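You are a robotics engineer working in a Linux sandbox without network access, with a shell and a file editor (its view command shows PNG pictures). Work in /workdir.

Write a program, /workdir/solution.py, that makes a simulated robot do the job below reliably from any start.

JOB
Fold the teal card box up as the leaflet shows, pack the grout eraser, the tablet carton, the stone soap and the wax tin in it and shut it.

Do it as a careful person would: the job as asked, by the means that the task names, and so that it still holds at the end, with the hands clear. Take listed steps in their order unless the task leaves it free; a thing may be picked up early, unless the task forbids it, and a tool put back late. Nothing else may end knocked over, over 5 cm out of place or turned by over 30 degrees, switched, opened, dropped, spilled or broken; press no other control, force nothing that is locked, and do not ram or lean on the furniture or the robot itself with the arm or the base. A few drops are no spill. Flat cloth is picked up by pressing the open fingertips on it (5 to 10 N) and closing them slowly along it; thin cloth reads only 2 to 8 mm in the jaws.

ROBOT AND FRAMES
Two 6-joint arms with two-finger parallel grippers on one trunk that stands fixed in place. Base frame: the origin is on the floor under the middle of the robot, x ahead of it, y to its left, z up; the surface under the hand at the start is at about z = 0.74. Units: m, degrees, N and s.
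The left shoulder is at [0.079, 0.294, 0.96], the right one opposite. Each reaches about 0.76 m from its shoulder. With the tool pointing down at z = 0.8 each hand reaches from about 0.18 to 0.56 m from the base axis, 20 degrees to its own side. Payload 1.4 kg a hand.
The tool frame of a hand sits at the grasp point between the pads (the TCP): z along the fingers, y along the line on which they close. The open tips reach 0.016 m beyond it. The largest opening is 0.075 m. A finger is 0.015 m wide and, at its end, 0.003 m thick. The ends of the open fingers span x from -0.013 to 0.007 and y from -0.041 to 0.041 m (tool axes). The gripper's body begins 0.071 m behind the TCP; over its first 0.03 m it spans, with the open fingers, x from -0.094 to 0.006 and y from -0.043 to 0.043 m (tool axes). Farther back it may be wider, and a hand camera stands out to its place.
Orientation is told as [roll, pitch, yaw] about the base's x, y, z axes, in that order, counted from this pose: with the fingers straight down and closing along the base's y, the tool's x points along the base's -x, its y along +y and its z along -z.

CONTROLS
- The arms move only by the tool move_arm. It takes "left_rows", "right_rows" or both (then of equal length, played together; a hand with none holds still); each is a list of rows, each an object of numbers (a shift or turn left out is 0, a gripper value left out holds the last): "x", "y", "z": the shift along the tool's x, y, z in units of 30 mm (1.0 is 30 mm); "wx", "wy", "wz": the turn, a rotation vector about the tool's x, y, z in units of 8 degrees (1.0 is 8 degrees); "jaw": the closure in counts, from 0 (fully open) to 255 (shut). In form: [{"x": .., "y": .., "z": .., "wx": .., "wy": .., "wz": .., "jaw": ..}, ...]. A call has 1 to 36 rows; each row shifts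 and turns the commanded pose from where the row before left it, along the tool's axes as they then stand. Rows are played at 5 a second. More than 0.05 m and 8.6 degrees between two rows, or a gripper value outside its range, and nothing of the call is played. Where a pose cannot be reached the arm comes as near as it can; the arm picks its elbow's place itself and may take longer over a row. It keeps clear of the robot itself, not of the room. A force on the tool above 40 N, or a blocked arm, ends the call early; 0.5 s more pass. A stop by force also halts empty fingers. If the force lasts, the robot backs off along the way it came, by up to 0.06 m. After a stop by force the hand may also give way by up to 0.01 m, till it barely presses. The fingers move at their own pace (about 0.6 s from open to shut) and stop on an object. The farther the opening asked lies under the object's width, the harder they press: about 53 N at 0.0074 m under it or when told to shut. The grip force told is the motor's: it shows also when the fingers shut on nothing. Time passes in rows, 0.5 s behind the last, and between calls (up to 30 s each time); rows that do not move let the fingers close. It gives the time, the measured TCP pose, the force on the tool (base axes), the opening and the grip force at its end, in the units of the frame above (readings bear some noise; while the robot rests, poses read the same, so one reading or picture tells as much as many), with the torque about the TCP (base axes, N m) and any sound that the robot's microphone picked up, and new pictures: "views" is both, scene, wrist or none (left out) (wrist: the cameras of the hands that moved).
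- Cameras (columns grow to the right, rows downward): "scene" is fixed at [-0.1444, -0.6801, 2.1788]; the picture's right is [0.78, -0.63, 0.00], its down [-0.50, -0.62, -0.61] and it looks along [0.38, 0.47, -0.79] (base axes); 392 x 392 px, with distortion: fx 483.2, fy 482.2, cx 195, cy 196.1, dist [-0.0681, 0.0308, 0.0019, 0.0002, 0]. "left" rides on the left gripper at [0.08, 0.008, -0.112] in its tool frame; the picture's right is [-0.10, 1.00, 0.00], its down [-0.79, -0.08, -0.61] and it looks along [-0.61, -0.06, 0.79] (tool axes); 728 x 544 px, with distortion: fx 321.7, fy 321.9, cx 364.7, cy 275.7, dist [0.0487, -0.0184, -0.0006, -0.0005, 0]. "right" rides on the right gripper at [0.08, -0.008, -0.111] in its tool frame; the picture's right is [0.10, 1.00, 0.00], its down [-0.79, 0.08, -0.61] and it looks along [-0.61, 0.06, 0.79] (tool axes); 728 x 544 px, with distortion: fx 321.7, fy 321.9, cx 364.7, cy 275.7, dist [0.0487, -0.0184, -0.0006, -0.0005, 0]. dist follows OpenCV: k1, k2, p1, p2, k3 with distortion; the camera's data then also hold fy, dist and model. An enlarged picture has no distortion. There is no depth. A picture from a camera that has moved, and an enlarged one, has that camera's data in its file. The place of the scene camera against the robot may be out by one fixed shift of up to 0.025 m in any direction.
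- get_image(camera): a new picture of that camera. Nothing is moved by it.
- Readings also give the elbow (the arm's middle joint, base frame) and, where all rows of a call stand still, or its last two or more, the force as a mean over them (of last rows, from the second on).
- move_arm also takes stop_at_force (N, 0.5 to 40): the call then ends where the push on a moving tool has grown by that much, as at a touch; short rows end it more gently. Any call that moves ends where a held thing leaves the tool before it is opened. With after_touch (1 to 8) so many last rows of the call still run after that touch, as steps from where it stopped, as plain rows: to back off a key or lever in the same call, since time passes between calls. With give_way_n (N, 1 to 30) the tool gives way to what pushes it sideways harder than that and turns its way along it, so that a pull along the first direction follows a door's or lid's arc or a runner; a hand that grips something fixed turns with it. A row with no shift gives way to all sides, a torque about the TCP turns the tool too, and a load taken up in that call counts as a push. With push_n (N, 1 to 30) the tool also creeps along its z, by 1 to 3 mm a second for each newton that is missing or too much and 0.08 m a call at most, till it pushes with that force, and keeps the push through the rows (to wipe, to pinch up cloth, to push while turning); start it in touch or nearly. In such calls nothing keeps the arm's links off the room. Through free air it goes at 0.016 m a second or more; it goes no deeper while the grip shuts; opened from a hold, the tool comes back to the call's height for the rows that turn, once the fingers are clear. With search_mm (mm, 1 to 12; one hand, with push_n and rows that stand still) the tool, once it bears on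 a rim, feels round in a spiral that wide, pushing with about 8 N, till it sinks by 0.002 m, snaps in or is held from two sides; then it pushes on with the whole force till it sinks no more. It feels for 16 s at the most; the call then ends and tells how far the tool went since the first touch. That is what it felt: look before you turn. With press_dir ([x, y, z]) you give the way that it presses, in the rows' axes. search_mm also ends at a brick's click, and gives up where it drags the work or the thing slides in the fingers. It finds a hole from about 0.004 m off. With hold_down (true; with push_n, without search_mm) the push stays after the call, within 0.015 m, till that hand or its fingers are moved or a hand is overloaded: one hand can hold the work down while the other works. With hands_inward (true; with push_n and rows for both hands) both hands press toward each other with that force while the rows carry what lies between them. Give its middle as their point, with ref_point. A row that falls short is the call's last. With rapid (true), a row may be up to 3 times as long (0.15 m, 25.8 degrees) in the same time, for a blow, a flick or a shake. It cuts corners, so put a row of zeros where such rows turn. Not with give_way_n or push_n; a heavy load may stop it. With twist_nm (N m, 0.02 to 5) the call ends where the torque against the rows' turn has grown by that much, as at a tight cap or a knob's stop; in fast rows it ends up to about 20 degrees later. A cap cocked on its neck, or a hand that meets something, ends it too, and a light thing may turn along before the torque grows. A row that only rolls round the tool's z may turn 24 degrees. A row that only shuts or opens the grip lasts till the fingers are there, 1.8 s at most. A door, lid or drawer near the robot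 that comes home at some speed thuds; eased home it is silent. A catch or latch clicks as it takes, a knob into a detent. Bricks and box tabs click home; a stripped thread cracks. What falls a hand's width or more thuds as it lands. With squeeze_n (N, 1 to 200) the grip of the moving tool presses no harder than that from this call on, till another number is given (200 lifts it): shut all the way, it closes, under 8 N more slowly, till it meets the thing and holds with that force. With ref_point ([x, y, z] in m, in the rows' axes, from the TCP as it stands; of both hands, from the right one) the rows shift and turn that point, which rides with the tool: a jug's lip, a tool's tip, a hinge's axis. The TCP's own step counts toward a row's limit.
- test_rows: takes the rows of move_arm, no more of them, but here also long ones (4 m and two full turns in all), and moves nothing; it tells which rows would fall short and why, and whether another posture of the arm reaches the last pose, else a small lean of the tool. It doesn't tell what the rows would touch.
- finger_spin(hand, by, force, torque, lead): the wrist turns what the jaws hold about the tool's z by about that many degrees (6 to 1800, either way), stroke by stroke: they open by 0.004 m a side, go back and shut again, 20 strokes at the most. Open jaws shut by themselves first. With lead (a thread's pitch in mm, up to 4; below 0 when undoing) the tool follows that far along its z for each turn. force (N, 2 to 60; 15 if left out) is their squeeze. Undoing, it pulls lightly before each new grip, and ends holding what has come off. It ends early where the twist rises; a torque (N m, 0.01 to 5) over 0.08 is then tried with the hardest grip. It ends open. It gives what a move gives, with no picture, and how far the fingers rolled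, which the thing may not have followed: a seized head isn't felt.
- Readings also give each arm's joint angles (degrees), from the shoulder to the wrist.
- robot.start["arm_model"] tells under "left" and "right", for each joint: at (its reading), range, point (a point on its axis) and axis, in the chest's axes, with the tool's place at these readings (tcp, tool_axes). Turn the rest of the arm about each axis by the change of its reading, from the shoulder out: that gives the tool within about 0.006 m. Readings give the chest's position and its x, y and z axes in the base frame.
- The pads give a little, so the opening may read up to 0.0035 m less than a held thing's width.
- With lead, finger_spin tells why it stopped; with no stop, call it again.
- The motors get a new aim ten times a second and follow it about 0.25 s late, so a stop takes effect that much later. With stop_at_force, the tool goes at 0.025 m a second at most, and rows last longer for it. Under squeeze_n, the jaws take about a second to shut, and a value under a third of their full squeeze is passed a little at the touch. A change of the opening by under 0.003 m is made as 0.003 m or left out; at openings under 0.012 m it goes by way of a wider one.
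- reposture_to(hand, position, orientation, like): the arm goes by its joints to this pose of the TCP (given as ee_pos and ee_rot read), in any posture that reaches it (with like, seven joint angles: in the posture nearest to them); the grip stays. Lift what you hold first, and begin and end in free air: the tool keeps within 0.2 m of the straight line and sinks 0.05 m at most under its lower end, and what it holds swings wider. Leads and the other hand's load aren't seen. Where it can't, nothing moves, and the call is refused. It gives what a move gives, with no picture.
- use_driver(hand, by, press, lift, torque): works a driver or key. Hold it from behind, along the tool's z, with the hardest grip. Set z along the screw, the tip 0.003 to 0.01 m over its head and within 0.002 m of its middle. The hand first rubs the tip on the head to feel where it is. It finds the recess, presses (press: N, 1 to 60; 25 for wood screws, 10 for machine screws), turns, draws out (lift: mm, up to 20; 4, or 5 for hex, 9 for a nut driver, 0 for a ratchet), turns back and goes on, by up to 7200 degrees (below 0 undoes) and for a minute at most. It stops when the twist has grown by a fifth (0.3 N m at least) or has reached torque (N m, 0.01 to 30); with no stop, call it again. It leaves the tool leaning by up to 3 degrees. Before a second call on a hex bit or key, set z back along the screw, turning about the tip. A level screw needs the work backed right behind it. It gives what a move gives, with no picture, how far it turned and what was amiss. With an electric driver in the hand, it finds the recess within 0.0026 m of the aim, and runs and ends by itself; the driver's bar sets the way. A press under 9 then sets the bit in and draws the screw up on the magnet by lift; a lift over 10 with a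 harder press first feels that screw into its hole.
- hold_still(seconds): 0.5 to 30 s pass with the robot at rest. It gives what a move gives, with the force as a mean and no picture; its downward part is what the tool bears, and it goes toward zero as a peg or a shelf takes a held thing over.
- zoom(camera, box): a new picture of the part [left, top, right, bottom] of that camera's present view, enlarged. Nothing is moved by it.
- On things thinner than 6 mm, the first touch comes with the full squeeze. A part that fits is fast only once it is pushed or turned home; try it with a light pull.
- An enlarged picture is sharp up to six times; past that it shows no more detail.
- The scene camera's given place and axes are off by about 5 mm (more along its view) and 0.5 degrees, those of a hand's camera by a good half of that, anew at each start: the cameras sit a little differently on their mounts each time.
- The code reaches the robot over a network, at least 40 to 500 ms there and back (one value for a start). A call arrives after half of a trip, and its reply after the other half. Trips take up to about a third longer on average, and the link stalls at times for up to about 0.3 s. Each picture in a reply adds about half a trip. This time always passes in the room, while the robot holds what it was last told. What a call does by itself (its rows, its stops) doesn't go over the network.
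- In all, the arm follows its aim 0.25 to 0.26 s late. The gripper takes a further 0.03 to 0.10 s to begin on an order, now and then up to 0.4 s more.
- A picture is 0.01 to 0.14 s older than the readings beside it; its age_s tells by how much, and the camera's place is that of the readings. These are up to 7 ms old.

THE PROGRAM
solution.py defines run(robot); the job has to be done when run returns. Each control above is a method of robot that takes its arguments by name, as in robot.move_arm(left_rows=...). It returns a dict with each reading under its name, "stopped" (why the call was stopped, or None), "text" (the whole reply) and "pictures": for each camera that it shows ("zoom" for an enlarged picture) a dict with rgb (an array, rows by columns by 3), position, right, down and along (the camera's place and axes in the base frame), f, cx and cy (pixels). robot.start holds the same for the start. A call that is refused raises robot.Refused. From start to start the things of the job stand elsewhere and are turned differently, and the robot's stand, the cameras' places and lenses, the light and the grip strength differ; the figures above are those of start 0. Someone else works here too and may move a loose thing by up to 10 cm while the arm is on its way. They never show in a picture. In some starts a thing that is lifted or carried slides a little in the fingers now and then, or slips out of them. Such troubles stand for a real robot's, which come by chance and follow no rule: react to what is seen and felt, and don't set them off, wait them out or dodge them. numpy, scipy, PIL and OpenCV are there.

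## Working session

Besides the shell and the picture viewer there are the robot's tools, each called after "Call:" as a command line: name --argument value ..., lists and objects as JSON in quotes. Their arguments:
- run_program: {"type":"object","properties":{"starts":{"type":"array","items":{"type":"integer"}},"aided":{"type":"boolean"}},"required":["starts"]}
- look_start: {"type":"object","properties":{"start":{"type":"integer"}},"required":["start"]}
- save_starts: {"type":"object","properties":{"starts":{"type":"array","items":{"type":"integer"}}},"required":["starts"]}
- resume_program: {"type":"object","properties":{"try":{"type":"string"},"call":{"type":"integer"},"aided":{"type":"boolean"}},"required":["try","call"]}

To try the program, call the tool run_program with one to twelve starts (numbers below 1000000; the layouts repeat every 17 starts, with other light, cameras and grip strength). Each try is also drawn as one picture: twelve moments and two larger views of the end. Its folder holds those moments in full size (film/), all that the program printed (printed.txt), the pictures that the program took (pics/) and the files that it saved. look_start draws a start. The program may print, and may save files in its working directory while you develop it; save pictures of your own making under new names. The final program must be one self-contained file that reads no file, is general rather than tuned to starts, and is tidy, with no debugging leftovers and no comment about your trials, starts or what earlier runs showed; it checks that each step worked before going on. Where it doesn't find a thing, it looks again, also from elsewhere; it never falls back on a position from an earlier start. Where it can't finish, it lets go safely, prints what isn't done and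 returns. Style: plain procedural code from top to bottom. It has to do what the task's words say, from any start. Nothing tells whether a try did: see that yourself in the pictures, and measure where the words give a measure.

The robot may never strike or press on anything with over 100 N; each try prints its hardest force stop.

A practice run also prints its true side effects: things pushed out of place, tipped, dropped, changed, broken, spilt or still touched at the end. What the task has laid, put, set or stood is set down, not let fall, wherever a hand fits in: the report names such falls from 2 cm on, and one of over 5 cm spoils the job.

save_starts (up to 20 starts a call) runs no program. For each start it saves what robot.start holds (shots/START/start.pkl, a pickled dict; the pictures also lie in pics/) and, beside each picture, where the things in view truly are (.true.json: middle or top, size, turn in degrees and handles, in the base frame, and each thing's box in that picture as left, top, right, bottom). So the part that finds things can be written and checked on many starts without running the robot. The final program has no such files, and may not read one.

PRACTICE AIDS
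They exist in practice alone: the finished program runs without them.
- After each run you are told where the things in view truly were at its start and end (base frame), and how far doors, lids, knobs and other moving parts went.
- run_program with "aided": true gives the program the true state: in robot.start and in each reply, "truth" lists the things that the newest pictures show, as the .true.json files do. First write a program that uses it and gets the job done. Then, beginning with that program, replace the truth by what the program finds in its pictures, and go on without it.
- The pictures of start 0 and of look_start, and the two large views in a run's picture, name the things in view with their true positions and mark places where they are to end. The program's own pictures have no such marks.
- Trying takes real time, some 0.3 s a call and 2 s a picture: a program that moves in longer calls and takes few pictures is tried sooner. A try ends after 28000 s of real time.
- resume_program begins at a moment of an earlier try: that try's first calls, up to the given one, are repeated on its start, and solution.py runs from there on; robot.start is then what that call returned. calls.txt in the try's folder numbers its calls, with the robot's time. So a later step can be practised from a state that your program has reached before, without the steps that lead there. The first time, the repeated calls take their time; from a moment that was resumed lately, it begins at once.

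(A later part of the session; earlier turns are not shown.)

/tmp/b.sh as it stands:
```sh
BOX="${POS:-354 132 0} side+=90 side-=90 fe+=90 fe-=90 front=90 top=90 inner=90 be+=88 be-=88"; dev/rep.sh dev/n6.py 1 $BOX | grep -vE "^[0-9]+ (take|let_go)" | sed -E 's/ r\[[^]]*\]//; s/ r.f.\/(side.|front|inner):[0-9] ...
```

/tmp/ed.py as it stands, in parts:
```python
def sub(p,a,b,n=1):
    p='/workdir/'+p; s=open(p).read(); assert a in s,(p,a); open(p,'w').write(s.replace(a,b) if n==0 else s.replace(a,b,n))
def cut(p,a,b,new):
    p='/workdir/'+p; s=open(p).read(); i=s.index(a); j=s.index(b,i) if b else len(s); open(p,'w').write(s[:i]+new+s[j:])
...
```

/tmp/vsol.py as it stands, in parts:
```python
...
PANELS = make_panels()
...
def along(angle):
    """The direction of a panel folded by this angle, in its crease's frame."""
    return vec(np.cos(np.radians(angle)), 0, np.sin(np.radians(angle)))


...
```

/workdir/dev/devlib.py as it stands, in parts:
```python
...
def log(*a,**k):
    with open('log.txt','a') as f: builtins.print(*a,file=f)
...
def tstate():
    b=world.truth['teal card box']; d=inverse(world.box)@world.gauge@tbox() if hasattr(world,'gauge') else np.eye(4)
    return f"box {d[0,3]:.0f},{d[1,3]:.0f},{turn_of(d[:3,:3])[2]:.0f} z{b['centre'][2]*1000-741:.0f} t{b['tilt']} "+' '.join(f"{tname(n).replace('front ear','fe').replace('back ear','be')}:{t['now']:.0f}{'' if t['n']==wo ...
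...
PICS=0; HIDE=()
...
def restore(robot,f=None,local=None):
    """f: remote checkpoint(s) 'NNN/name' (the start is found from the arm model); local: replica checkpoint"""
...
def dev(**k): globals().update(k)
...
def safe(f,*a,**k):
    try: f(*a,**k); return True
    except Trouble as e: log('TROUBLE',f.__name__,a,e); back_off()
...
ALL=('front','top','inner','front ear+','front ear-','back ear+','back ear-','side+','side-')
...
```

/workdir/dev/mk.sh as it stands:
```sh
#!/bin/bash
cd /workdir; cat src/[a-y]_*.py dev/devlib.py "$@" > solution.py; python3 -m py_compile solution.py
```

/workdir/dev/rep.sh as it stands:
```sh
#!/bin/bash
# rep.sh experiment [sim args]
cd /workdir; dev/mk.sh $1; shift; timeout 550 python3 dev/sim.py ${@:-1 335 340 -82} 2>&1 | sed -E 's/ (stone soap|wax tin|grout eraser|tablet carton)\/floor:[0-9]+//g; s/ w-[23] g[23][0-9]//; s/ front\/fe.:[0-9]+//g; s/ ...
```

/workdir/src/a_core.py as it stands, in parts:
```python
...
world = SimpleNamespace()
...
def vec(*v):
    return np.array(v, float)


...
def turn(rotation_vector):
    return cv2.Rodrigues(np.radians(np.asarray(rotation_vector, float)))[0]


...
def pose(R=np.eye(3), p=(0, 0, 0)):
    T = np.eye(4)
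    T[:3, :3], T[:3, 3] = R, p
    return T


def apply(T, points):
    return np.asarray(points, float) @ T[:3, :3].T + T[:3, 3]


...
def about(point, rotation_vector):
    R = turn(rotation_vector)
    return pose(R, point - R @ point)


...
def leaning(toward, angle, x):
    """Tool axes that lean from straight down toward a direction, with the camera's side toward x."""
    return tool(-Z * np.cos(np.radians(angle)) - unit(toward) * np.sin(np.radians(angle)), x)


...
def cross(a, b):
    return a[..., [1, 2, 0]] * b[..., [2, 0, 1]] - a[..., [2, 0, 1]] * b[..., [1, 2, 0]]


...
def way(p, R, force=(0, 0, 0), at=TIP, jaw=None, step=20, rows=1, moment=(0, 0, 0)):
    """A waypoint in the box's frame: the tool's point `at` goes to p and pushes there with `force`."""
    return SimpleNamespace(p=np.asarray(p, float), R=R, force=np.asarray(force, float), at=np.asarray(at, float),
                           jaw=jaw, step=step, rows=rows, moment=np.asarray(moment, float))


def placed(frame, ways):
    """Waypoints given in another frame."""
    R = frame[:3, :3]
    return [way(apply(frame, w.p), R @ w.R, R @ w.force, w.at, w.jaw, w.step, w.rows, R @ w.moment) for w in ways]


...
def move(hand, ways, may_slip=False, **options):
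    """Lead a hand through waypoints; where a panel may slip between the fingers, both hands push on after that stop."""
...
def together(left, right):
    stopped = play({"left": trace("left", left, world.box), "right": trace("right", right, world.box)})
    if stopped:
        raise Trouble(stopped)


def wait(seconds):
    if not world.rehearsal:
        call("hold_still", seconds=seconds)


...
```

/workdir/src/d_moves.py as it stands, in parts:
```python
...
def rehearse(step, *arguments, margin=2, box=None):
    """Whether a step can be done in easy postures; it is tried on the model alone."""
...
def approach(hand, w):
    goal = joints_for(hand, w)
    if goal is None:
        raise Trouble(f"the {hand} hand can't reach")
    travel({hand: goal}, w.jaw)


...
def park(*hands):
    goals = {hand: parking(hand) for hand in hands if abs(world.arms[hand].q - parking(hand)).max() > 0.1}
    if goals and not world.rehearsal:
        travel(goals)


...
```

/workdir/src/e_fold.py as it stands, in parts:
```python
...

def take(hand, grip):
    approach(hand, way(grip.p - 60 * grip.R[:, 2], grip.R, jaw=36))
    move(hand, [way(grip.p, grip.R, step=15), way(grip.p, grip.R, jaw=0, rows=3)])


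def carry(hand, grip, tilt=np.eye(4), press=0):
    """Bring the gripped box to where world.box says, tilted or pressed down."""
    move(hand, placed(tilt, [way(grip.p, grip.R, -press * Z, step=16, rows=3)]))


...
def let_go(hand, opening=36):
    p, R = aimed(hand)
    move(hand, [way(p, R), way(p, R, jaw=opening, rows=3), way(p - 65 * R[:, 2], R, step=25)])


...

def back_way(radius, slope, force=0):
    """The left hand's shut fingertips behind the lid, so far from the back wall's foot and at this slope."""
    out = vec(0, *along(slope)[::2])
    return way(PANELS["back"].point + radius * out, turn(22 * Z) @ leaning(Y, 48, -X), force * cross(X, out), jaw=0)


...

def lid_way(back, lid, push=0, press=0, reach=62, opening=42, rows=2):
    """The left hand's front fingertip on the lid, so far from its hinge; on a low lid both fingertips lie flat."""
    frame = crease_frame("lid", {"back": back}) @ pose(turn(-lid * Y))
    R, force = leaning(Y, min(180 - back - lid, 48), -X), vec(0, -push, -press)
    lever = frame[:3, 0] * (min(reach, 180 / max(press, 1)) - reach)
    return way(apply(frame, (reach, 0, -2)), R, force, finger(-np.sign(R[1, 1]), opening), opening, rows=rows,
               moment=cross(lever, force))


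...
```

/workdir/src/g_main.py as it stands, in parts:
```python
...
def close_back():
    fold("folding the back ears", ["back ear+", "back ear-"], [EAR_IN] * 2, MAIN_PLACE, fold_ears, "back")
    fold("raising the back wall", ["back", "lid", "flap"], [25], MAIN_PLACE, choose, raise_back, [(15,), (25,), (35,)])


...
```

```bash
cd /workdir && cat src/b_box.py src/d_view.py; cat dev/m1.py dev/n8.py dev/n7.py dev/devlib.py
```

```text
# ---------------------------------------------------------------- the box

CARD = 2.8


def mirrored(half):
    return half + [(-x, y) for x, y in half[::-1]]


def make_panels():
    """Each panel of the flat blank: its parent, a point on its crease, the crease's direction and its outline."""
    panels = {
        "floor": (None, None, None, mirrored([(86.5, -66.5), (86.5, 66.5)])),
        "front": ("floor", (0, -66.5), -X, mirrored([(88.3, -111.8), (88.3, -66.5)])),
        "top": ("front", (0, -111.8), -X, mirrored([(83.7, -118.4), (84, -111.8)])),
        "inner": ("top", (0, -118.4), -X, mirrored([(29.3, -161.6), (32.5, -164.6), (62.7, -164.6), (66, -161.6),
                                                    (80.7, -161.6), (83.7, -118.4)])),
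        "back": ("floor", (0, 66.5), X, mirrored([(86.5, 66.5), (86.5, 112)])),
        "lid": ("back", (0, 112), X, mirrored([(82.7, 112), (82.7, 234.5)])),
        "flap": ("lid", (0, 234.5), X, mirrored([(77, 234.5), (65.2, 270.8)])),
    }
    for s, mark in ((1, "+"), (-1, "-")):
        for name, parent, point, axis, outline in (
                ("side", "floor", (86.5, 0), -s * Y, [(86.5, -63.3), (131.4, -63.3), (131.4, 63.3), (86.5, 63.3)]),
                ("front ear", "side" + mark, (110, -63.3), -X,
                 [(90, -121.8), (119.5, -121.8), (129.6, -101.3), (129.6, -63.3), (90, -63.3)]),
                ("back ear", "side" + mark, (110, 63.3), X,
                 [(90, 63.3), (129.5, 63.3), (129.5, 95.2), (119.5, 115.3), (90, 115.3)]),
                ("wing", "lid", (82.2, 185), -s * Y, [(82.7, 118), (89.5, 119.8), (97, 125), (103.7, 132.2), (111.5, 144),
                                                    (118.7, 158.4), (118.7, 213), (82.7, 227.8)])):
            panels[name + mark] = (parent, (s * point[0], point[1]), axis, [(s * x, y) for x, y in outline][::s])
    return {name: SimpleNamespace(parent=parent, point=point and vec(*point, CARD / 2), axis=axis,
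                                  outline=np.array(outline, float), corners=np.c_[outline, [CARD / 2] * len(outline)],
                                  top=point and np.c_[[np.sign(point[0]) * 129.6] * 12, point[1] + axis[0] * np.linspace(4, 36, 12), [CARD / 2] * 12],
                                  length=parent and (np.subtract(outline, point) @ cross(Z, axis)[:2]).max())
            for name, (parent, point, axis, outline) in panels.items()}


PANELS = make_panels()
SLOTS = [np.array([(s * 29.3, -62.4), (s * 29.3, -57.5), (s * 66.1, -57.5), (s * 66.1, -62.4)][::s]) for s in (1, -1)]


def panel_poses(folds):
    poses = {"floor": np.eye(4)}
    for name, panel in PANELS.items():
        if panel.parent:
            poses[name] = poses[panel.parent] @ about(panel.point, panel.axis * folds.get(name, 0))
    return poses


def crease_frame(name, folds=None):
    """The middle of a crease, with x across it as if its panel lay flat and z toward the inside of the box."""
    panel = PANELS[name]
    axes = np.stack([cross(Z, panel.axis), -panel.axis, Z], 1)
    return panel_poses(world.folds if folds is None else folds)[panel.parent] @ pose(axes, panel.point)


def along(angle):
    """The direction of a panel folded by this angle, in its crease's frame."""
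    return vec(np.cos(np.radians(angle)), 0, np.sin(np.radians(angle)))


def box_points(folds):
    """Points round the edges of all panels, in the box's frame."""
    poses = panel_poses(folds)
    rims = {name: rim(panel.outline, 20)[0] for name, panel in PANELS.items()}
    return np.vstack([apply(poses[name], np.c_[points, np.full(len(points), CARD)]) for name, points in rims.items()])


def within(outline, points):
    """Which of the points lie within the outline."""
    a, b = outline[:, None], np.roll(outline, -1, 0)[:, None]
    x, y = points[..., 0].ravel(), points[..., 1].ravel()
    straddles = (a[..., 1] > y) != (b[..., 1] > y)
    beyond = x < a[..., 0] + (y - a[..., 1]) * (b[..., 0] - a[..., 0]) / (b[..., 1] - a[..., 1] + 1e-9)
    return ((straddles & beyond).sum(0) % 2 == 1).reshape(points.shape[:-1])


def rim(outline, spacing):
    """Points along an anticlockwise outline, with the outward direction at each."""
    points, outward = [], []
    for a, b in zip(outline, np.roll(outline, -1, 0)):
        length = np.linalg.norm(b - a)
        along = (b - a) / length
        for s in np.arange(2.5, length - 2, spacing):
            points.append(a + along * s)
            outward.append((along[1], -along[0]))
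    return np.array(points), np.array(outward)


def is_cut(points, outward):
    """Which rim points lie on a cut edge rather than on a crease."""
    return ~np.any([within(panel.outline, points + 4.5 * outward) for panel in PANELS.values()], 0)


def blank_rim():
    parts = [rim(outline, 3) for outline in [panel.outline for panel in PANELS.values()] + SLOTS]
    points, outward = map(np.vstack, zip(*parts))
    free = is_cut(points, outward)
    free[-len(parts[-1][0]) * 2:] = True
    return np.c_[points[free], np.full(free.sum(), CARD)], np.c_[outward[free], np.zeros(free.sum())]


def make_rims():
    parts = [rim(panel.outline, 5) for panel in PANELS.values()]
    points, outward = map(np.vstack, zip(*parts))
    panel = np.repeat(range(len(parts)), [len(part[0]) for part in parts])
    return SimpleNamespace(panel=panel, points=np.c_[points, 0 * panel], outward=np.c_[outward, 0 * panel], cut=is_cut(points, outward))


RIMS = make_rims()


# ---------------------------------------------------------------- looking about

def view_way(hand, target, azimuth, slant, distance, rise=20):
    """A waypoint in the base frame from which the hand's camera sees the target above its fingers."""
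    camera = world.arms[hand].camera
    sight = camera[:3, :3] @ turn(rise * X) @ Z
    R = leaning(heading(azimuth), slant, heading(azimuth)) @ tool(sight, X).T
    return way(target - distance * R @ sight, R, at=camera[:3, 3])


def viewpoint(hand, w):
    """Joint angles for such a waypoint, or None if it isn't easy to get to."""
    q = joints_for(hand, w, np.eye(4))
    return q if q is not None and easy(hand, q, 5) and headroom(hand, [q])[0] > 35 else None


def in_sight(hand, w, points):
    """The share of the points that the camera sees from a waypoint, clear of its own gripper."""
    x, y, z = apply(inverse(pose(w.R @ world.arms[hand].camera[:3, :3], w.p)), points).T
    return ((abs(x) < 1.05 * z) & (y > -0.78 * z) & (y < abs(x) - 0.15 * z)).mean()


def viewpoints(hand, points, slants=(38, 48, 27), distances=(320, 380, 440)):
    """Joint angles from which the hand's camera sees most of the points, each from a new side."""
    target = (points.min(0) + points.max(0)) / 2
    home = unit((world.arms[hand].points[0] - target) * (1, 1, 0))
    azimuths, taken = [a for a in range(0, 360, 20) if heading(a) @ home > -0.5], []
    ways = {view: view_way(hand, target, *view) for view in product(azimuths, slants, distances)}
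    for view in sorted(ways, key=lambda view: view[2] / 2000 + slants.index(view[1]) / 25 - in_sight(hand, ways[view], points)):
        if all(heading(view[0]) @ heading(a) < 0.51 for a in taken) and (q := viewpoint(hand, ways[view])) is not None:
            taken.append(view[0])
            yield q


def nearest_first(hand, qs):
    qs, order = list(qs), [world.arms[hand].q]
    while qs:
        order.append(qs.pop(np.argmin([abs(q - order[-1]).max() for q in qs])))
    return order[1:]


def spread_viewpoints(hand, target, count=7):
    """Viewpoints all round the target, in arm postures that differ as much as may be."""
    ways = [view_way(hand, target, *view, rise=12) for view in product(range(0, 360, 20), (4, 24, 40, 54), (230, 320))]
    found, chosen = np.array([q for w in ways if (q := viewpoint(hand, w)) is not None]), []
    while len(chosen) < min(count, len(found)):
        gaps = np.linalg.norm((found[:, None] - (chosen or [found.mean(0)])) * (1.5, 1.5, 1.5, 1, 1, 0.5), axis=2)
        chosen.append(found[gaps.min(1).argmax()])
    return nearest_first(hand, chosen)


def look(camera, q=None, jaw=None):
    """A new shot from the scene camera or from a hand's, taken from these joint angles if any are given."""
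    if q is not None:
        travel({camera: q}, jaw)
    for _ in range(4):
        before = [read_joints(hand) for hand in HANDS]
        call("get_image", camera=camera)
        if np.degrees(abs(np.subtract([read_joints(hand) for hand in HANDS], before))).max() < 0.12:
            break
        wait(0.5)
    if camera not in world.reply["pictures"]:
        raise Trouble("there is no picture")
    picture = world.reply["pictures"][camera]
    return make_shot(picture, camera_at(camera, true_joints(camera)) if camera in HANDS else camera_pose(picture))


def spot_box(shots):
    """Search the whole table for the box, folded as it was last seen."""
    middle = world.folds | {"x": 420, "y": 60, "yaw": 0}
    world.box = place_of(search_place(lambda state: box_score(shots, state), middle, 300, 180, 50))


def sight_blank(hand, q):
    shot = look(hand, q, 0)
    state = search_place(lambda state: box_score([shot], state), world.folds | state_of(world.box), 80, 20)
    view, weight, agreeing = fit_blank(shot, shot.view @ place_of(state))
    return [(hand, true_joints(hand), view, weight)] if agreeing > 80 else []


def find_blank():
    """Find the flat blank, and learn from views of it where the hands and their cameras truly are."""
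    shots = [make_shot(picture, camera_pose(picture)) for picture in world.reply["pictures"].values()]
    for _ in range(3):
        spot_box(shots)
        sightings = []
        for hand in HANDS[::-1]:
            park(OTHER[hand])
            for q in spread_viewpoints(hand, apply(world.box, 40 * Y + 70 * (hand == "right") * shoulderward(hand))):
                sightings += sight_blank(hand, q)
        if min(sum(sighting[0] == hand for sighting in sightings) for hand in HANDS) > 2 and calibrate(sightings):
            return
        park(*HANDS)
        shots = [look("scene")]
    raise Trouble("the blank isn't to be made out")


def survey(*worked):
    """See from two sides where the box lies and how far its panels are folded."""
    world.live = sorted({*world.live, *worked})
    for again in range(4):
        hand = "left" if world.box[1, 3] > -120 else "right"
        park(OTHER[hand])
        points = apply(world.box, box_points(world.folds))
        shots = [look(hand, q, 0) for q in nearest_first(hand, islice(viewpoints(hand, points), 2 + (again > 0)))]
        was = world.folds | state_of(world.box)
        state, share = fit_box(shots, was, world.live if again else worked, world.live, *((120, 40) if again else (40, 20)))
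        if share > (0.42, 0.36, 0.3, 0.25)[again]:
            world.box, world.folds = place_of(state), {name: state[name] for name in PANELS}
            if np.linalg.norm(apply(world.box, box_points(world.folds)).mean(0) - points.mean(0)) < 60 or again > 1:
                return
        elif again:
            park(*HANDS)
            spot_box([look("scene")])
    raise Trouble("the box isn't to be made out")


def note_obstacles():
    tops = [apply(T, good_corners(name)) for name, T in world.goods.items() if not in_the_box(name)]
    world.obstacles = np.vstack([np.zeros((0, 3)) if world.tray is None else apply(world.tray, TRAY_TOP), *tops])


def find_goods(*names):
    """Look for the goods from where the hands are, then where they were last seen, and then all over the table."""
    known = [world.goods[name][:2, 3] for name in names if name in world.goods]
    missing = list(names)

    def note(shots):
        found = {name: T for name in missing if (T := fit_good(shots, name)) is not None}
        world.goods.update(found)
        note_obstacles()
        return [name for name in missing if name not in found]

    low = min(HANDS, key=lambda hand: tool_pose(hand)[2, 3])
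    if len(names) == 1 and tool_pose(low)[2, 3] < TABLE + 130:
        missing = note([look(low)])
    for middle in ([np.mean(known, 0)] if known else []) + [(430, -190), (420, 20), (420, -380), (400, 220), (400, 420)]:
        hand, shots = "left" if middle[1] > 60 else "right", []
        points = vec(*middle, TABLE) + [120 * heading(a) for a in range(0, 360, 20)]
        for q in islice(viewpoints(hand, points, (27, 16, 38), (300, 360)), 2 if missing else 0):
            if missing:
                park(OTHER[hand])
                shots.append(look(hand, q, 0))
                missing = note(shots)
    if missing:
        raise Trouble(f"the {missing[0]} isn't to be seen")


def find_tray():
    """Find the tray, under the goods or else where it was last put."""
    lying = [T for name, T in world.goods.items() if not in_the_box(name)] or [world.tray]
    middle = np.mean(lying, 0)[:3, 3]
    hand, ring = "left" if middle[1] > 60 else "right", middle + [150 * heading(a) for a in range(0, 360, 20)]
    park(OTHER[hand])
    views = islice(viewpoints(hand, ring, (27, 16, 38), (340, 400)), 2)
    tray = fit_tray([look(hand, q, 0) for q in nearest_first(hand, views)], middle)
    reversed_ = world.tray is not None and tray[:3, 0] @ world.tray[:3, 0] < 0
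    world.tray = tray @ pose(turn(180 * reversed_ * Z))
    note_obstacles()
def run(robot):
    restore(robot); dev(PICS=1,QUIET=bool(SIM),HIDE=ALL)
    steps(clear_the_way,raise_sides,close_front,close_back,shape_lid,pack_goods,close_lid,put_tray_back)
import os
def run(robot):
    restore(robot,local='pack_all'); dev(SPLIT=1 if os.environ.get('V') else 0,QUIET=not os.environ.get('V'),HIDE=ALL)
    if os.environ.get('P'): dev(VIEW=dict(eye=(1,-.3,.35),at=(0,10,50),span=330))
    L=['side-','side+','fe-','fe+','be-','be+','front','top','inner','back','lid','flap','wing-','wing+']
    for k,v in eval('dict('+os.environ.get('SET','flap=57')+')').items(): SIM.S.rest[L.index(k.replace('wingp','wing+').replace('wingm','wing-'))]=v
    wait(2); sync(); e=eval(os.environ.get('ERR','0,0,0,0')); world.box=world.box@pose(turn(e[3]*Z),e[:3]); safe(shut_lid); wait(5); sync(); log(tstate())
def run(robot):
    restore(robot); dev(PICS=1,QUIET=1,HIDE=ALL)
    steps(close_back,shape_lid,pack_goods,close_lid)
# ---- dev helpers
import pickle, time, builtins
np.set_printoptions(precision=1,suppress=True,linewidth=220)
SIM=None
import faulthandler
def watchdog(s): faulthandler.dump_traceback_later(s,exit=True,file=open('watchdog.txt','w'))
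def snap(tag='',**k):
    if SIM: SIM.snap(tag,**k)
def print(*a): log('PRINT',*a)
def log(*a,**k):
    with open('log.txt','a') as f: builtins.print(*a,file=f)
LIMIT=4000
class Wrap:
    def __init__(s,robot,n=0): s._r=robot; s.n=n; s.start=robot.start; s.Refused=robot.Refused; s.t0=time.time(); watchdog(200)
    def __getattr__(s,name):
        f=getattr(s._r,name)
        def g(**kw):
            watchdog(420); r=f(**kw); s.n+=1; watchdog(200)
            if time.time()-s.t0>LIMIT: raise SystemExit('real time limit')
            x=[l for l in r.get('text','').split('\n') if l and not l.startswith(('t:','left_','right_','chest','left joints allow','right joints allow','truth','stops so far'))]
            if x and name!='get_image': log('   TEXT',' / '.join(x)[:420])
            for t in r.get('truth',[]): world.truth[t['name'].replace('teal card box ','')]=t|{'n':s.n}
            return r
        return g
SHORT={'left side':'side-','right side':'side+','left front ear':'front ear-','right front ear':'front ear+','left back ear':'back ear-','right back ear':'back ear+','front wall':'front','wall top':'top','inner wall':'inner','back wall':'back','lid':'lid'}
def tname(n):
    if n in SHORT: return SHORT[n]
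    if 'wing' in n: return 'wing-' if 'left' in n else 'wing+'
    return 'flap' if 'flap' in n else n
def tfolds(): return {tname(n):t['now'] for n,t in world.truth.items() if 'now' in t}
def tbox():
    b=world.truth['teal card box']; return pose(turn([0,0,b['yaw']]),[b['centre'][0]*1000,b['centre'][1]*1000,740])
def tstate():
    b=world.truth['teal card box']; d=inverse(world.box)@world.gauge@tbox() if hasattr(world,'gauge') else np.eye(4)
    return f"box {d[0,3]:.0f},{d[1,3]:.0f},{turn_of(d[:3,:3])[2]:.0f} z{b['centre'][2]*1000-741:.0f} t{b['tilt']} "+' '.join(f"{tname(n).replace('front ear','fe').replace('back ear','be')}:{t['now']:.0f}{'' if t['n']==world.robot.n else '?'}" for n,t in sorted(world.truth.items()) if 'now' in t and abs(t['now'])>1.5 and not(tname(n) in HIDE and abs(t['now']-91)<6))
def dev_obstacles():
    t=world.truth.get('grey goods tray')
    if t: world.tray=world.gauge@on_table(t['centre'][0]*1000,t['centre'][1]*1000,t['yaw'])
    world.goods=tgoods(); note_obstacles()
def sync(): world.box=world.gauge@tbox(); world.folds=dict.fromkeys(PANELS,0.)|tfolds()
def sh(n): return n.replace('front ear','fe').replace('back ear','be')
_survey=survey; FALLBACK=True
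def survey(*a):
    was=tstate(); world.worked=a; world.tag='survey'; world.shares=[]
    if SIM:
        world.live=sorted({*world.live,*a}); park('right'); sync()
        for q in nearest_first('left',islice(viewpoints('left',apply(world.box,box_points(world.folds))),2*PICS)): travel({'left':q},0)
        sync(); err=''
    else:
        try: _survey(*a)
        except Trouble as t: log('VISIONFAIL',t); raise
        d=inverse(world.box)@world.gauge@tbox(); T=tfolds(); e={n:world.folds[n]-T.get(n,0) for n in PANELS}; e['top']+=e.pop('inner')
        err=f"err {d[0,3]:.1f},{d[1,3]:.1f},{yaw_of(d):.1f} "+' '.join(f'{sh(n)}{v:+.0f}' for n,v in e.items() if abs(v)>4.5)+' sh '+','.join(f'{s:.2f}' for s in world.shares)
        if FALLBACK and (np.linalg.norm(d[:2,3])>9 or any(abs(e.get(n,0))>20 for n in a if n!='top')): log('VISIONFAIL'); sync()
    log('  SURVEY',tbox()[:2,3].round(),round(yaw_of(tbox())),was,'|',err,'t',world.reply['t'],'n',world.robot.n)
    if not SIM: dump(f'n{world.robot.n}')
_fit_box=fit_box
def fit_box(*a):
    r=_fit_box(*a); vars(world).setdefault('shares',[]).append(r[1]); return r
_look=look
def look(camera,q=None,jaw=None):
    if SIM:
        if q is not None: travel({camera:q},jaw)
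        return None
    s=_look(camera,q,jaw)
    if camera in HANDS:
        d=dict(n=world.robot.n,tag=getattr(world,'tag',''),worked=getattr(world,'worked',()),live=world.live,hand=camera,q=true_joints(camera),camera=inverse(s.view),tool=tool_pose(camera),position=s.picture['position'],picture={k:v for k,v in s.picture.items() if k!='rgb'},
          was=(world.box,dict(world.folds)),truth=dict(world.truth),gauge=getattr(world,'gauge',np.eye(4)),opening=world.reply[camera+'_opening'])
        with open('shots.pkl','ab') as f: pickle.dump(d,f)
    return s
_find_blank=find_blank; _find_goods=find_goods; _find_tray=find_tray; _offset_seen=offset_seen
def find_blank():
    world.tag='cal'; which()
    if SIM: world.box=tbox(); world.gauge=np.eye(4); park('left','right'); sync(); return
    _find_blank(); world.gauge=world.box@inverse(tbox()); log('gauge',turn_of(world.gauge[:3,:3]),world.box[:3,3]-tbox()[:3,3],'t',world.reply['t'])
def gerr(names):
    T=tgoods(); return ' '.join(f"{n.split()[1]}{(world.goods[n]-T[n])[:2,3].round()}{0 if 'tin' in n else (yaw_of(world.goods[n])-yaw_of(T[n])+90)%180-90:.0f}" for n in names if n in T and n in world.goods)
def find_goods(*names):
    world.tag='tray'
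    if SIM: world.goods.update({n:tgoods()[n] for n in names}); note_obstacles()
    else: _find_goods(*names)
    log('  GOODS',gerr(names),'|',gstate(names),'t',world.reply['t'],'n',world.robot.n)
def find_tray():
    if SIM: dev_obstacles(); return log('  TRAY',world.tray[:2,3].round(),round(yaw_of(world.tray)))
    _find_tray(); t=world.truth.get('grey goods tray')
    if t: log('  TRAY',(world.tray[:3,3]-apply(world.gauge,np.array(t['centre'])*1000))[:2].round(),round((yaw_of(world.tray)-t['yaw']+90)%180-90),'true',np.round(t['centre'][:2],3)*1000,t['yaw'])
def offset_seen(hand,name,frame):
    if world.rehearsal: return _offset_seen(hand,name,frame)
    world.tag='hover'; r=None if SIM else _offset_seen(hand,name,frame); o=inverse(world.box@frame)@tgoods()[name]; true=vec(*o[:2,3],0),0 if 'tin' in name else (yaw_of(o)+90)%180-90
    log('  OFFSET',name,r and (r[0][:2].round(1),round(r[1])),'true',o[:3,3].round(1),round(true[1]),'tilt',world.truth[name].get('tilt')); return true if SIM else r
def dump(name): pickle.dump({k:v for k,v in vars(world).items() if k!='robot'}|{'n':world.robot.n,'reply':world.reply|{'pictures':{}}},open(('/tmp/sim/' if SIM else '')+f'ck_{name}.pkl','wb'))
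PICS=0; HIDE=()
def dev_begin(robot):
    world.truth={t['name'].replace('teal card box ',''):t|{'n':0} for t in robot.start.get('truth',[])}; begin(Wrap(robot))
def ckpt(name):
    if SIM: SIM.save(name)
    log('CKPT',name,world.robot.n,'t',world.reply['t'],'real',round(time.time()-world.robot.t0))
    dump(name)
def restore(robot,f=None,local=None):
    """f: remote checkpoint(s) 'NNN/name' (the start is found from the arm model); local: replica checkpoint"""
    if SIM and not local or not SIM and not f:
        dev_begin(robot); find_blank(); return
    if SIM: SIM.load(local); d=pickle.load(open(f'/tmp/sim/ck_{local}.pkl','rb'))
    else:
        import glob
        C=[pickle.load(open(p,'rb')) for g in f.split() for p in glob.glob('/workdir/runs/%s*/ck_%s.pkl'%tuple(g.split('/')))]
        d=min(C,key=lambda d:sum(np.abs(np.array(d['reply'][h+'_ee_pos'])-robot.start[h+'_ee_pos']).sum() for h in HANDS)+abs(d['reply']['t']-robot.start['t'])/100)
    world.robot=Wrap(robot,d.pop('n')); vars(world).update(dict(live=[n for n,a in d['folds'].items() if abs(a)>3],clicks=0,goods={},tray=None,tray_home=None)|d); world.rehearsal=0
_move=move; SPLIT=False; VIEW=None; QUIET=False
def move(h,ways,**kw):
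    import sys
    if world.rehearsal: return _move(h,ways,**kw)
    fr=sys._getframe(1); tag=fr.f_code.co_name
    k=SPLIT if SPLIT and len(ways)>1 else len(ways)
    for i in range(0,len(ways),k):
        part=ways[i:i+k]; w=part[-1]
        try: _move(h,part,**kw)
        finally:
            p,R=in_box(h,w.at); s=f"{h[0]} {w.p.round()} e{(p-w.p).round()} r{turn_of(R@w.R.T).round()} F{(world.box[:3,:3].T@world.reply[h+'_force']).round()} w{world.reply[h+'_opening']*1000:.0f} g{world.reply[h+'_gripper_force']:.0f}".replace('. ',' ').replace('.]',']').replace('-0','0')
            if QUIET and SIM: SIM.quiet()
            if not QUIET: log(world.robot.n,tag,' '.join(s.split()).replace('[ ','['),'|',tstate(),'|',SIM.touch(True) if SIM else '')
            if VIEW is not None: snap(f'{world.robot.n} {tag}',**VIEW)
_together=together
def together(l,r):
    try: _together(l,r)
    finally:
        if not world.rehearsal and not QUIET:
            log(world.robot.n,'both',*[f"{w.p.round()} e{(in_box(h,w.at)[0]-w.p).round()}" for h,w in (('left',l[-1]),('right',r[-1]))],'|',tstate(),'|',SIM.touch(True) if SIM else '')
            if VIEW is not None: snap(f'{world.robot.n} both',**VIEW)
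def dev(**k): globals().update(k)
def pic(*cams):
    for c in cams: world.reply=world.reply|world.robot.get_image(camera=c)
def gf(h): return f"g{world.reply[h+'_gripper_force']:.0f} o{world.reply[h+'_opening']*1000:.1f}"
LAY=[(411,209),(420,203),(368,155),(356,309),(412,160),(415,184),(367,-4),(403,191),(413,131),(437,148),(511,164),(435,204),(414,162),(477,55),(358,127),(504,168),(440,210)]
def which():
    if not hasattr(world,'layout'): world.layout=int(np.linalg.norm(np.array(LAY)-tbox()[:2,3],axis=1).argmin())
    return world.layout
def safe(f,*a,**k):
    try: f(*a,**k); return True
    except Trouble as e: log('TROUBLE',f.__name__,a,e); back_off()
def tgoods(): return {n:world.gauge@pose(turn(t['yaw']*Z),(t['centre'][0]*1000,t['centre'][1]*1000,t['centre'][2]*1000-GOODS[n].size[2]/2)) for n,t in world.truth.items() if n in GOODS}
def gstate(names=GOODS):
    B=inverse(world.gauge@tbox()); return ' '.join(f"{n.split()[1]}{(B@T)[:3,3].round()}{yaw_of(B@T):.0f}t{world.truth[n].get('tilt')}" for n,T in tgoods().items() if n in names)
ALL=('front','top','inner','front ear+','front ear-','back ear+','back ear-','side+','side-')
def steps(*fs):
    for f in fs:
        try: f()
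        except Trouble as t: log('FAILED',f.__name__,t); back_off(); return
        ckpt(f.__name__)
    park(*HANDS); wait(3); log('END',tstate())
```

```bash
cd /workdir && cat > /tmp/e1.py <<'EOF'
exec(open('/tmp/ed.py').read())
cut(E,'def back_way(','def lid_way(','''def back_way(radius, slope, force=0, tilt=0):
    """The left hand's shut fingertips behind the lid, so far from the back wall's foot and at this slope."""
    out, foot = vec(0, *along(slope)[::2]), apply(tipped(tilt), PANELS["back"].point)
    return way(foot + radius * out, turn(22 * Z) @ leaning(Y, 48, -X), force * cross(X, out), jaw=0)


def tipped(angle):
    """The box tipped up about the foot of its front wall."""
    return about(PANELS["front"].point * Y, angle * X)


def raise_back():
    """The right hand tips the box up, the left gets under the hanging lid and then pushes the back wall upright."""
    grip, tilt = way((10, -63, 20), leaning(-Y, 0, -X)), 26
    park("left")
    take("right", grip, 42)
    carry("right", grip, tipped(tilt), 3)
    approach("left", back_way(255, 5, 0, tilt))
    move("left", [back_way(*stop, tilt) for stop in ((215, 2, 0), (160, 12, 0), (158, 35, 0.5), (156, 52, 1), (140, 62, 1),
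                                                     (100, 63, 1.5), (60, 58, 2))])
    for angle, force in ((tilt * 2 / 3, 3), (tilt / 3, 4), (0, 4)):
        together([back_way(58, 62 - angle / 4, force, angle)], placed(tipped(angle), [way(grip.p, grip.R, (angle / 3 - 12) * Z)]))
    move("left", [back_way(58, 77, 4.5), back_way(58, 95, 5.5)])
    move("left", [back_way(*stop) for stop in ((70, 70), (110, 62), (155, 56), (200, 40), (245, 36))])
    world.folds.update(back=35, lid=12)
    park("left")
    carry("right", grip)
    let_go("right", 42)


''')
sub(E,'''def take(hand, grip):
    approach(hand, way(grip.p - 60 * grip.R[:, 2], grip.R, jaw=36))''','''def take(hand, grip, opening=36):
    approach(hand, way(grip.p - 60 * grip.R[:, 2], grip.R, jaw=opening))''')
sub(G,'MAIN_PLACE, choose, raise_back, [(15,), (25,), (35,)])','MAIN_PLACE, raise_back)')
EOF
cat /tmp/ed.py; python3 /tmp/e1.py; cat > dev/n6.py <<'EOF'
import os
E=lambda k,d:float(os.environ.get(k,d))
def run(robot):
    restore(robot); dev(PICS=0,QUIET=0,SPLIT=1,HIDE=ALL,VIEW=dict(eye=(-1,-.3,.25),at=(0,100,75),span=440) if E('V',0) else None)
    log([rehearse(raise_back,margin=m) for m in (2,4,7)])
    e=eval(os.environ.get('ERR','0,0,0,0')); world.box=world.box@pose(turn(e[3]*Z),e[:3])
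    safe(raise_back); wait(2); log(tstate())
EOF
sed -i 's/be-=88"/be-=88 $MORE"/' /tmp/b.sh; time timeout 200 sh /tmp/b.sh
```

```text
def sub(p,a,b,n=1):
    p='/workdir/'+p; s=open(p).read(); assert a in s,(p,a); open(p,'w').write(s.replace(a,b) if n==0 else s.replace(a,b,n))
def cut(p,a,b,new):
    p='/workdir/'+p; s=open(p).read(); i=s.index(a); j=s.index(b,i) if b else len(s); open(p,'w').write(s[:i]+new+s[j:])
A,B,C,D,V,E,F,G='src/a_core.py src/b_box.py src/c_vision.py src/d_moves.py src/d_view.py src/e_fold.py src/f_pack.py src/g_main.py'.split()
[True, True, True]
5 carry r [10 -72 20] e[-2 0 -3] w9 g53 | box -0,-8,0 z28 t25 back:-5 lid:-4 |
7 raise_back l [0 267 67] e[0 -1 0] | box -0,-7,0 z28 t26 back:-3 lid:-3 |
8 raise_back l [0 209 93] e[1 0 0] | box 0,-7,0 z29 t26  | l.f-/flap:4
9 raise_back l [0 182 150] e[0 -1 2] | box -0,-8,1 z29 t27 back:6 lid:12 flap:3 | l.f-/flap:1
10 raise_back l [0 148 182] e[0 -3 3] | box -0,-8,1 z30 t27 back:15 lid:16 | l.f-/flap:1 l.f+/lid:1
11 raise_back l [0 118 183] e[0 -2 3] | box 0,-8,1 z30 t27 back:22 lid:22 | l.f+/lid:2
12 raise_back l [0 98 149] e[0 -2 3] | box 1,-9,1 z30 t27 back:25 lid:23 | l.f+/lid:8
13 raise_back l [0 84 110] e[2 -1 4] | box 1,-10,1 z30 t27 back:29 lid:16 | l.f+/lid:11
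14 both [ 0. 91. 90.] e[ 3. -1.  5.] [ 10. -69.  20.] e[ 0. -4. -3.] | box 2,-7,0 z20 t18 back:38 lid:19 | l.f+/lid:4
15 both [ 0. 94. 72.] e[ 3. -3.  6.] [ 10. -66.  20.] e[ 0. -4. -3.] | box 2,-5,1 z10 t9 back:50 lid:20 | l.f+/lid:4
16 both [ 0. 94. 53.] e[ 3. -2.  6.] [ 10. -63.  20.] e[ 0. -5. -3.] | box 2,-4,1 back:59 lid:23 | l.f+/lid:4
17 raise_back l [0 80 58] e[3 -3 4] | box 2,-5,1 back:72 lid:27 | l.f+/lid:7
18 raise_back l [0 61 59] e[3 -3 3] | box 2,-6,1 back:87 lid:31 | l.f+/lid:24 r.link3/flap:9 r.link4/flap:8
19 raise_back l [0 90 67] e[2 5 -3] | box 2,-5,1 back:57 lid:22 | l.f+/lid:6
20 raise_back l [0 118 99] e[1 2 -1] | box 3,-4,-0 back:49 lid:21 | l.f+/lid:5
21 raise_back l [0 153 130] e[0 1 -1] | box 3,-4,-1 back:44 lid:17 | l.f+/lid:3
22 raise_back l [0 220 130] e[0 1 0] | box 4,-3,-1 back:36 lid:10 | l.f+/lid:1
23 raise_back l [0 265 145] e[0 1 0] | box 4,-2,-1 back:36 lid:11 |
25 carry r [10 -63 20] e[1 -2 -4] w9 g53 | box 3,-1,-0 back:36 lid:11 |
box 2,-0,-0 back:36 lid:11
 sim 41 s real 8 s
real	0m9.014s
user	0m8.383s
sys	0m0.196s
```

```bash
cd /workdir && sed -i 's/back_way(58, 95, 5.5)/back_way(58, 92, 5.5)/' src/e_fold.py && f(){ echo "== $*"; env "$@" timeout 100 sh /tmp/b.sh | grep -E "^(1[3-8] |box|TROUB|   TEXT)" | cut -c1-130; }; f PAD=1.1 ; f BODY=1; f BACK=200 LID=70; f MORE="back=15 lid=30"; f MORE="back=5 lid=45 flap=10"; f ERR=5,6,3,2; f ERR=-5,-6,-4,-2
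```

```text
== PAD=1.1
13 raise_back l [0 84 110] e[3 -1 6] | box 1,-11,1 z29 t27 back:29 lid:19 | l.f+/lid:15
14 both [ 0. 91. 90.] e[ 4. -2.  7.] [ 10. -69.  20.] e[ 0. -4. -3.] | box 2,-8,0 z20 t17 back:38 lid:22 | l.f+/lid:4
15 both [ 0. 94. 72.] e[ 4. -4.  8.] [ 10. -66.  20.] e[ 0. -5. -3.] | box 2,-6,1 z10 t9 back:50 lid:24 | l.f+/lid:4
16 both [ 0. 94. 53.] e[ 3. -3.  7.] [ 10. -63.  20.] e[ 0. -6. -3.] | box 2,-5,1 back:58 lid:27 | l.f+/lid:4
17 raise_back l [0 80 58] e[4 -4 6] | box 2,-6,1 back:71 lid:32 | l.f+/lid:6
18 raise_back l [0 64 59] e[4 -4 5] | box 2,-6,1 back:83 lid:35 | l.f+/lid:6
box 3,-0,-0 back:34 lid:12
== BODY=1
13 raise_back l [0 84 110] e[2 -1 4] | box 1,-11,1 z30 t27 back:28 lid:16 | l.f+/lid:10
14 both [ 0. 91. 90.] e[ 3. -1.  5.] [ 10. -69.  20.] e[ 0. -4. -3.] | box 2,-7,0 z20 t18 back:38 lid:19 | l.f+/lid:5
15 both [ 0. 94. 72.] e[ 3. -3.  6.] [ 10. -66.  20.] e[ 0. -4. -3.] | box 2,-5,0 z10 t9 back:50 lid:20 | l.f+/lid:7
16 both [ 0. 94. 53.] e[ 2. -3.  6.] [ 10. -63.  20.] e[ 0. -5. -3.] | box 2,-5,1 back:59 lid:24 | l.f+/lid:4
17 raise_back l [0 80 58] e[3 -3 4] | box 2,-5,0 back:72 lid:27 | l.f+/lid:4
18 raise_back l [0 64 59] e[3 -3 3] | box 2,-6,1 back:85 lid:31 | l.f+/lid:5
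box 2,-0,-0 back:35 lid:10
== BACK=200 LID=70
13 raise_back l [0 84 110] e[3 -3 10] | box 1,-9,0 z28 t25 back:15 lid:62 | l.f+/lid:10
14 both [ 0. 91. 90.] e[ 4. -3.  9.] [ 10. -69.  20.] e[ 0. -4. -3.] | box 2,-8,0 z18 t16 back:23 lid:63 | l.f+/lid:9
15 both [ 0. 94. 72.] e[ 4. -5. 11.] [ 10. -66.  20.] e[ 1. -5. -3.] | box 2,-6,0 z10 t9 back:31 lid:66 | l.f+/lid:7
16 both [ 0. 94. 53.] e[ 3. -4.  8.] [ 10. -63.  20.] e[ 1. -6. -3.] | box 2,-6,0 back:38 lid:70 | l.f+/lid:5
17 raise_back l [0 80 58] e[3 -3 5] | box 2,-6,0 back:47 lid:76 | l.f+/lid:5
18 raise_back l [0 64 59] e[3 -3 4] | box 2,-6,0 back:55 lid:84 | l.f+/lid:5 l.f-/lid:10
box 3,-0,-0 back:22 lid:36
== MORE=back=15 lid=30
13 raise_back l [0 84 110] e[1 -3 7] | box 2,-9,1 z29 t26 back:27 lid:39 | l.f+/lid:11
14 both [ 0. 91. 90.] e[ 3. -3.  7.] [ 10. -69.  20.] e[ 0. -3. -3.] | box 2,-6,0 z19 t17 back:34 lid:43 | l.f+/lid:4
15 both [ 0. 94. 72.] e[ 2. -5.  9.] [ 10. -66.  20.] e[ 0. -4. -3.] | box 2,-4,0 z10 t9 back:45 lid:44 | l.f+/lid:4
16 both [ 0. 94. 53.] e[ 3. -4.  8.] [ 10. -63.  20.] e[ 1. -4. -3.] | box 2,-4,1 back:54 lid:45 | l.f+/lid:4
17 raise_back l [0 80 58] e[3 -5 5] | box 2,-4,0 back:66 lid:48 | l.f+/lid:6
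18 raise_back l [0 64 59] e[2 -1 4] | box 2,-5,1 back:75 lid:53 flap:-10 | l.f+/lid:9 r.link4/flap:7 l.f-/lid:1
box 3,-0,-0 back:30 lid:29 flap:-3
== MORE=back=5 lid=45 flap=10
13 raise_back l [0 84 110] e[2 -4 9] | box 1,-8,0 z28 t25 back:16 lid:66 flap:10 | l.f+/lid:8
14 both [ 0. 91. 90.] e[ 2. -5.  9.] [ 10. -69.  20.] e[ 0. -3. -3.] | box 3,-6,0 z19 t17 back:26 lid:63 flap:10 | l.f+/lid:5
15 both [ 0. 94. 72.] e[ 2. -7. 11.] [ 10. -66.  20.] e[ 1. -4. -3.] | box 3,-4,0 z10 t9 back:37 lid:63 flap:10 | l.f+/lid:5
16 both [ 0. 94. 53.] e[ 2. -7. 10.] [ 10. -63.  20.] e[ 1. -4. -3.] | box 3,-4,0 back:46 lid:65 flap:10 | l.f+/lid:6
17 raise_back l [0 80 58] e[2 -6 7] | box 3,-4,0 back:57 lid:67 flap:10 | l.f+/lid:5
18 raise_back l [0 64 59] e[2 -3 6] | box 3,-5,0 back:65 lid:70 flap:5 | l.f+/lid:4 l.f-/lid:13 r.motor/flap:33
box 3,-0,-0 back:26 lid:44 flap:10
== ERR=5,6,3,2
13 raise_back l [0 84 110] e[2 -1 5] | box -6,-10,1 z29 t27 back:30 lid:19 | l.f+/lid:12
14 both [ 0. 91. 90.] e[ 3. -2.  6.] [ 10. -69.  20.] e[-0. -4. -4.] | box -6,-7,1 z20 t18 back:40 lid:21 | l.f+/lid:4
15 both [ 0. 94. 72.] e[ 2. -4.  7.] [ 10. -66.  20.] e[-0. -4. -4.] | box -6,-5,1 z10 t9 back:51 lid:23 | l.f+/lid:4
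16 both [ 0. 94. 53.] e[ 2. -3.  6.] [ 10. -63.  20.] e[-1. -4. -3.] | box -6,-4,1 back:60 lid:28 | l.f+/lid:5
17 raise_back l [0 80 58] e[2 -4 4] | box -6,-4,1 back:72 lid:31 | l.f+/lid:4
18 raise_back l [0 64 59] e[2 -4 3] | box -6,-5,1 back:84 lid:34 | l.f+/lid:4
box -5,-1,-0 back:35 lid:12
== ERR=-5,-6,-4,-2
13 raise_back l [0 84 110] e[2 -1 3] | box 8,-11,1 z30 t27 back:26 lid:16 | l.f+/lid:10 l.body/lid:2
14 both [ 0. 91. 90.] e[ 3. -1.  5.] [ 10. -69.  20.] e[ 0. -3. -3.] | box 9,-7,0 z20 t18 back:37 lid:16 | l.body/lid:1 l.f+/lid:5
15 both [ 0. 94. 72.] e[ 2. -2.  5.] [ 10. -66.  20.] e[ 0. -4. -3.] | box 9,-5,0 z11 t9 back:49 lid:17 | l.f+/lid:7
16 both [ 0. 94. 53.] e[ 2. -1.  4.] [ 10. -63.  20.] e[ 1. -6. -3.] | box 9,-5,0 back:58 lid:18 | l.f+/lid:7
17 raise_back l [0 80 58] e[3 -3 3] | box 9,-6,0 back:73 lid:22 | l.f+/lid:8
18 raise_back l [0 64 59] e[2 -4 4] | box 9,-6,1 back:87 lid:28 | l.f+/lid:11
box 9,0,-0 back:36 lid:9
```

```bash
cd /workdir && cat dev/rep.sh; ls /tmp/sim | head -50; grep -n "tuck_flap\|both\|press_lid\|insist\|lower_lid" runs/047_start47/log.txt | tail -22 | cut -c1-220;  grep -n "tuck_flap\|both\|press_lid\|lower_lid" runs/047_start41/log.txt | tail -14 | cut -c1-220
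```

```text
#!/bin/bash
# rep.sh experiment [sim args]
cd /workdir; dev/mk.sh $1; shift; timeout 550 python3 dev/sim.py ${@:-1 335 340 -82} 2>&1 | sed -E 's/ (stone soap|wax tin|grout eraser|tablet carton)\/floor:[0-9]+//g; s/ w-[23] g[23][0-9]//; s/ front\/fe.:[0-9]+//g; s/ z-?0 t0//' | cut -c1-${W:-220}
ck_a.pkl
ck_b.pkl
ck_back.pkl
ck_bears.pkl
ck_clear_the_way.pkl
ck_close_back.pkl
ck_close_front.pkl
ck_close_lid.pkl
ck_ears.pkl
ck_flap.pkl
ck_front.pkl
ck_pack_all.pkl
ck_pack_goods.pkl
ck_packed.pkl
ck_put_tray_back.pkl
ck_raise_sides.pkl
ck_s2.pkl
ck_set.pkl
ck_shape_lid.pkl
ck_shut.pkl
ck_sides.pkl
ck_slid.pkl
ck_started.pkl
ck_w2.pkl
ck_wing.pkl
ck_wings.pkl
log.txt
state_a.pkl
state_b.pkl
state_back.pkl
state_bears.pkl
state_clear_the_way.pkl
state_close_back.pkl
state_close_front.pkl
state_close_lid.pkl
state_ears.pkl
state_flap.pkl
state_front.pkl
state_pack_all.pkl
state_pack_goods.pkl
state_packed.pkl
state_put_tray_back.pkl
state_raise_sides.pkl
state_s2.pkl
state_set.pkl
state_shape_lid.pkl
state_shut.pkl
state_sides.pkl
state_slid.pkl
state_started.pkl
83:238 insist r [10 -36 22] e[-1 2 -15] r[0 0 0] F[-2 -1 5] w34 g1 | box -1,-1,0 z0 t0 inner:48 be-:-13 be+:-23 top:98 | 
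84:239 insist r [10 -43 15] e[-1 2 -13] r[1 0 0] F[0 -1 5] w25 g6 | box -1,-1,0 z0 t0 inner:61 be-:-13 be+:-22 | 
172:433 lower_lid r [0 -70 38] e[1 4 6] r[1 0 0] F[-2 -2 2] w0 g46 | box -1,1,1 z0 t0 back:31? wing-:92? lid:4? flap:61 wing+:93? top:82 | 
173:435 lower_lid l [0 13 78] e[-1 0 0] r[0 0 0] F[1 1 2] w42 g0 | box -1,1,1 z0 t0 back:91 wing-:92? lid:62 flap:60 wing+:93? top:82 | 
174:436 tuck_flap r [0 -60 79] e[2 2 -2] r[0 0 0] F[-2 -2 2] w0 g46 | box -1,1,1 z0 t0 back:90 wing-:92? lid:62 flap:84 wing+:93? top:82 | 
175:437 tuck_flap l [0 13 78] e[0 -1 -1] r[1 0 0] F[0 2 0] w42 g0 | box -1,1,1 z0 t0 back:90 wing-:92? lid:62 flap:85 wing+:93? top:82 | 
176:438 insist r [0 -49 74] e[3 4 3] r[0 0 0] F[-3 -5 2] w0 g46 | box -1,1,1 z0 t0 back:90 wing-:92? lid:62 flap:108 wing+:93? top:82 | 
177:439 both [ 0.  6. 62.] e[-1. -2. -1.] [  0. -53.  45.] e[-3.  4.  2.] | box -1,1,1 z0 t0 back:91 wing-:92? lid:77 flap:110 wing+:93? top:82 | 
178:440 both [ 0.  5. 54.] e[-1. -1. -2.] [  0. -75.  54.] e[-3. -0. -3.] | box -2,-2,1 z0 t0 back:87 wing-:92? lid:88 flap:90 wing+:93? top:82 | 
179:441 tuck_flap r [0 -110 100] e[-2 -1 -2] r[0 0 0] F[2 1 -1] w0 g46 | box -2,-2,1 z0 t0 back:87 wing-:92 lid:88 flap:90 wing+:92 top:82 | 
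180:443 press_lid l [0 5 48] e[-1 -3 -4] r[0 1 0] F[-2 1 9] w42 g0 | box -2,-2,1 z0 t0 back:87 wing-:92 lid:96 flap:84 wing+:92 top:82 | 
299:590 tuck_flap r [0 -60 79] e[-7 -1 -8] r[-1 0 0] F[-1 -1 0] w0 g45 | box 0,-2,-0 z0 t0 back:83 wing-:90 lid:68 flap:60 wing+:92 top:84 | 
300:591 tuck_flap l [0 13 78] e[-1 -1 2] r[0 1 0] F[-2 2 2] w42 g0 | box 0,-2,-0 z0 t0 back:83 wing-:90 lid:68 flap:60 wing+:92 top:84 | 
304:595 both [ 0.  6. 62.] e[-1. -3. 10.] [  0. -52.  48.] e[-8.  0. -4.] | box -1,-2,-0 z0 t0 back:88 wing-:90 lid:70 flap:92 wing+:92 top:84 | 
305:596 both [ 0.  5. 54.] e[ -2. -15.  16.] [  0. -75.  54.] e[ -7.  -0. -10.] | box -2,-22,-0 z0 t0 back:84 wing-:90 lid:74 flap:86 wing+:92 top:84 | 
306:597 tuck_flap r [0 -110 100] e[-7 -7 -5] r[-1 -1 -1] F[1 2 0] w0 g44 | box -1,-14,-0 z0 t0 back:87 wing-:90 lid:87 flap:42 wing+:92 top:84 | 
307:599 press_lid l [0 5 48] e[-1 -9 2] r[-4 2 1] F[-2 1 12] w42 g0 | box -1,-14,-0 z0 t0 back:87 wing-:90 lid:90 flap:42? wing+:92 top:84 | 
330:663 lower_lid r [0 -70 38] e[-4 0 0] r[0 -1 0] F[0 0 0] w0 g45 | box -0,0,1 z0 t0 back:6 wing-:90? lid:10? flap:60 wing+:92? | 
331:665 lower_lid l [0 13 78] e[-2 -1 3] r[0 1 0] F[-2 1 1] w42 g0 | box -0,0,-0 z0 t0 back:83 wing-:90 lid:68 flap:60 wing+:92 | 
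332:666 tuck_flap r [0 -60 79] e[-8 -3 -7] r[-1 0 0] F[-2 -1 2] w0 g44 | box -0,0,-0 z0 t0 back:83 wing-:90 lid:68 flap:60 wing+:92 | 
333:667 tuck_flap l [0 13 78] e[-2 -2 2] r[0 1 0] F[-3 1 0] w42 g0 | box -0,0,-0 z0 t0 back:84 wing-:90 lid:68 flap:60 wing+:92 | 
337:671 both [ 0.  6. 62.] e[-2. -1. 10.] [  0. -52.  48.] e[-9. -1. -2.] | box -1,0,-0 z0 t0 back:85 wing-:90 lid:74 flap:85 wing+:92 | 
338:672 both [ 0.  5. 54.] e[ -3. -13.  16.] [  0. -75.  54.] e[-7.  1. -9.] | box -2,-18,-0 z0 t0 back:85 wing-:90 lid:74 flap:83 wing+:92 | 
339:673 tuck_flap r [0 -110 100] e[-7 -5 -5] r[-1 -1 -1] F[2 1 -1] w0 g45 | box -2,-8,-0 z0 t0 back:87 wing-:90 lid:88 flap:38 wing+:92 | 
340:675 press_lid l [0 5 48] e[-2 -9 1] r[-3 2 1] F[-2 2 10] w42 g0 | box -2,-8,-0 z0 t0 back:87 wing-:90 lid:90 flap:16 wing+:92 | 
```

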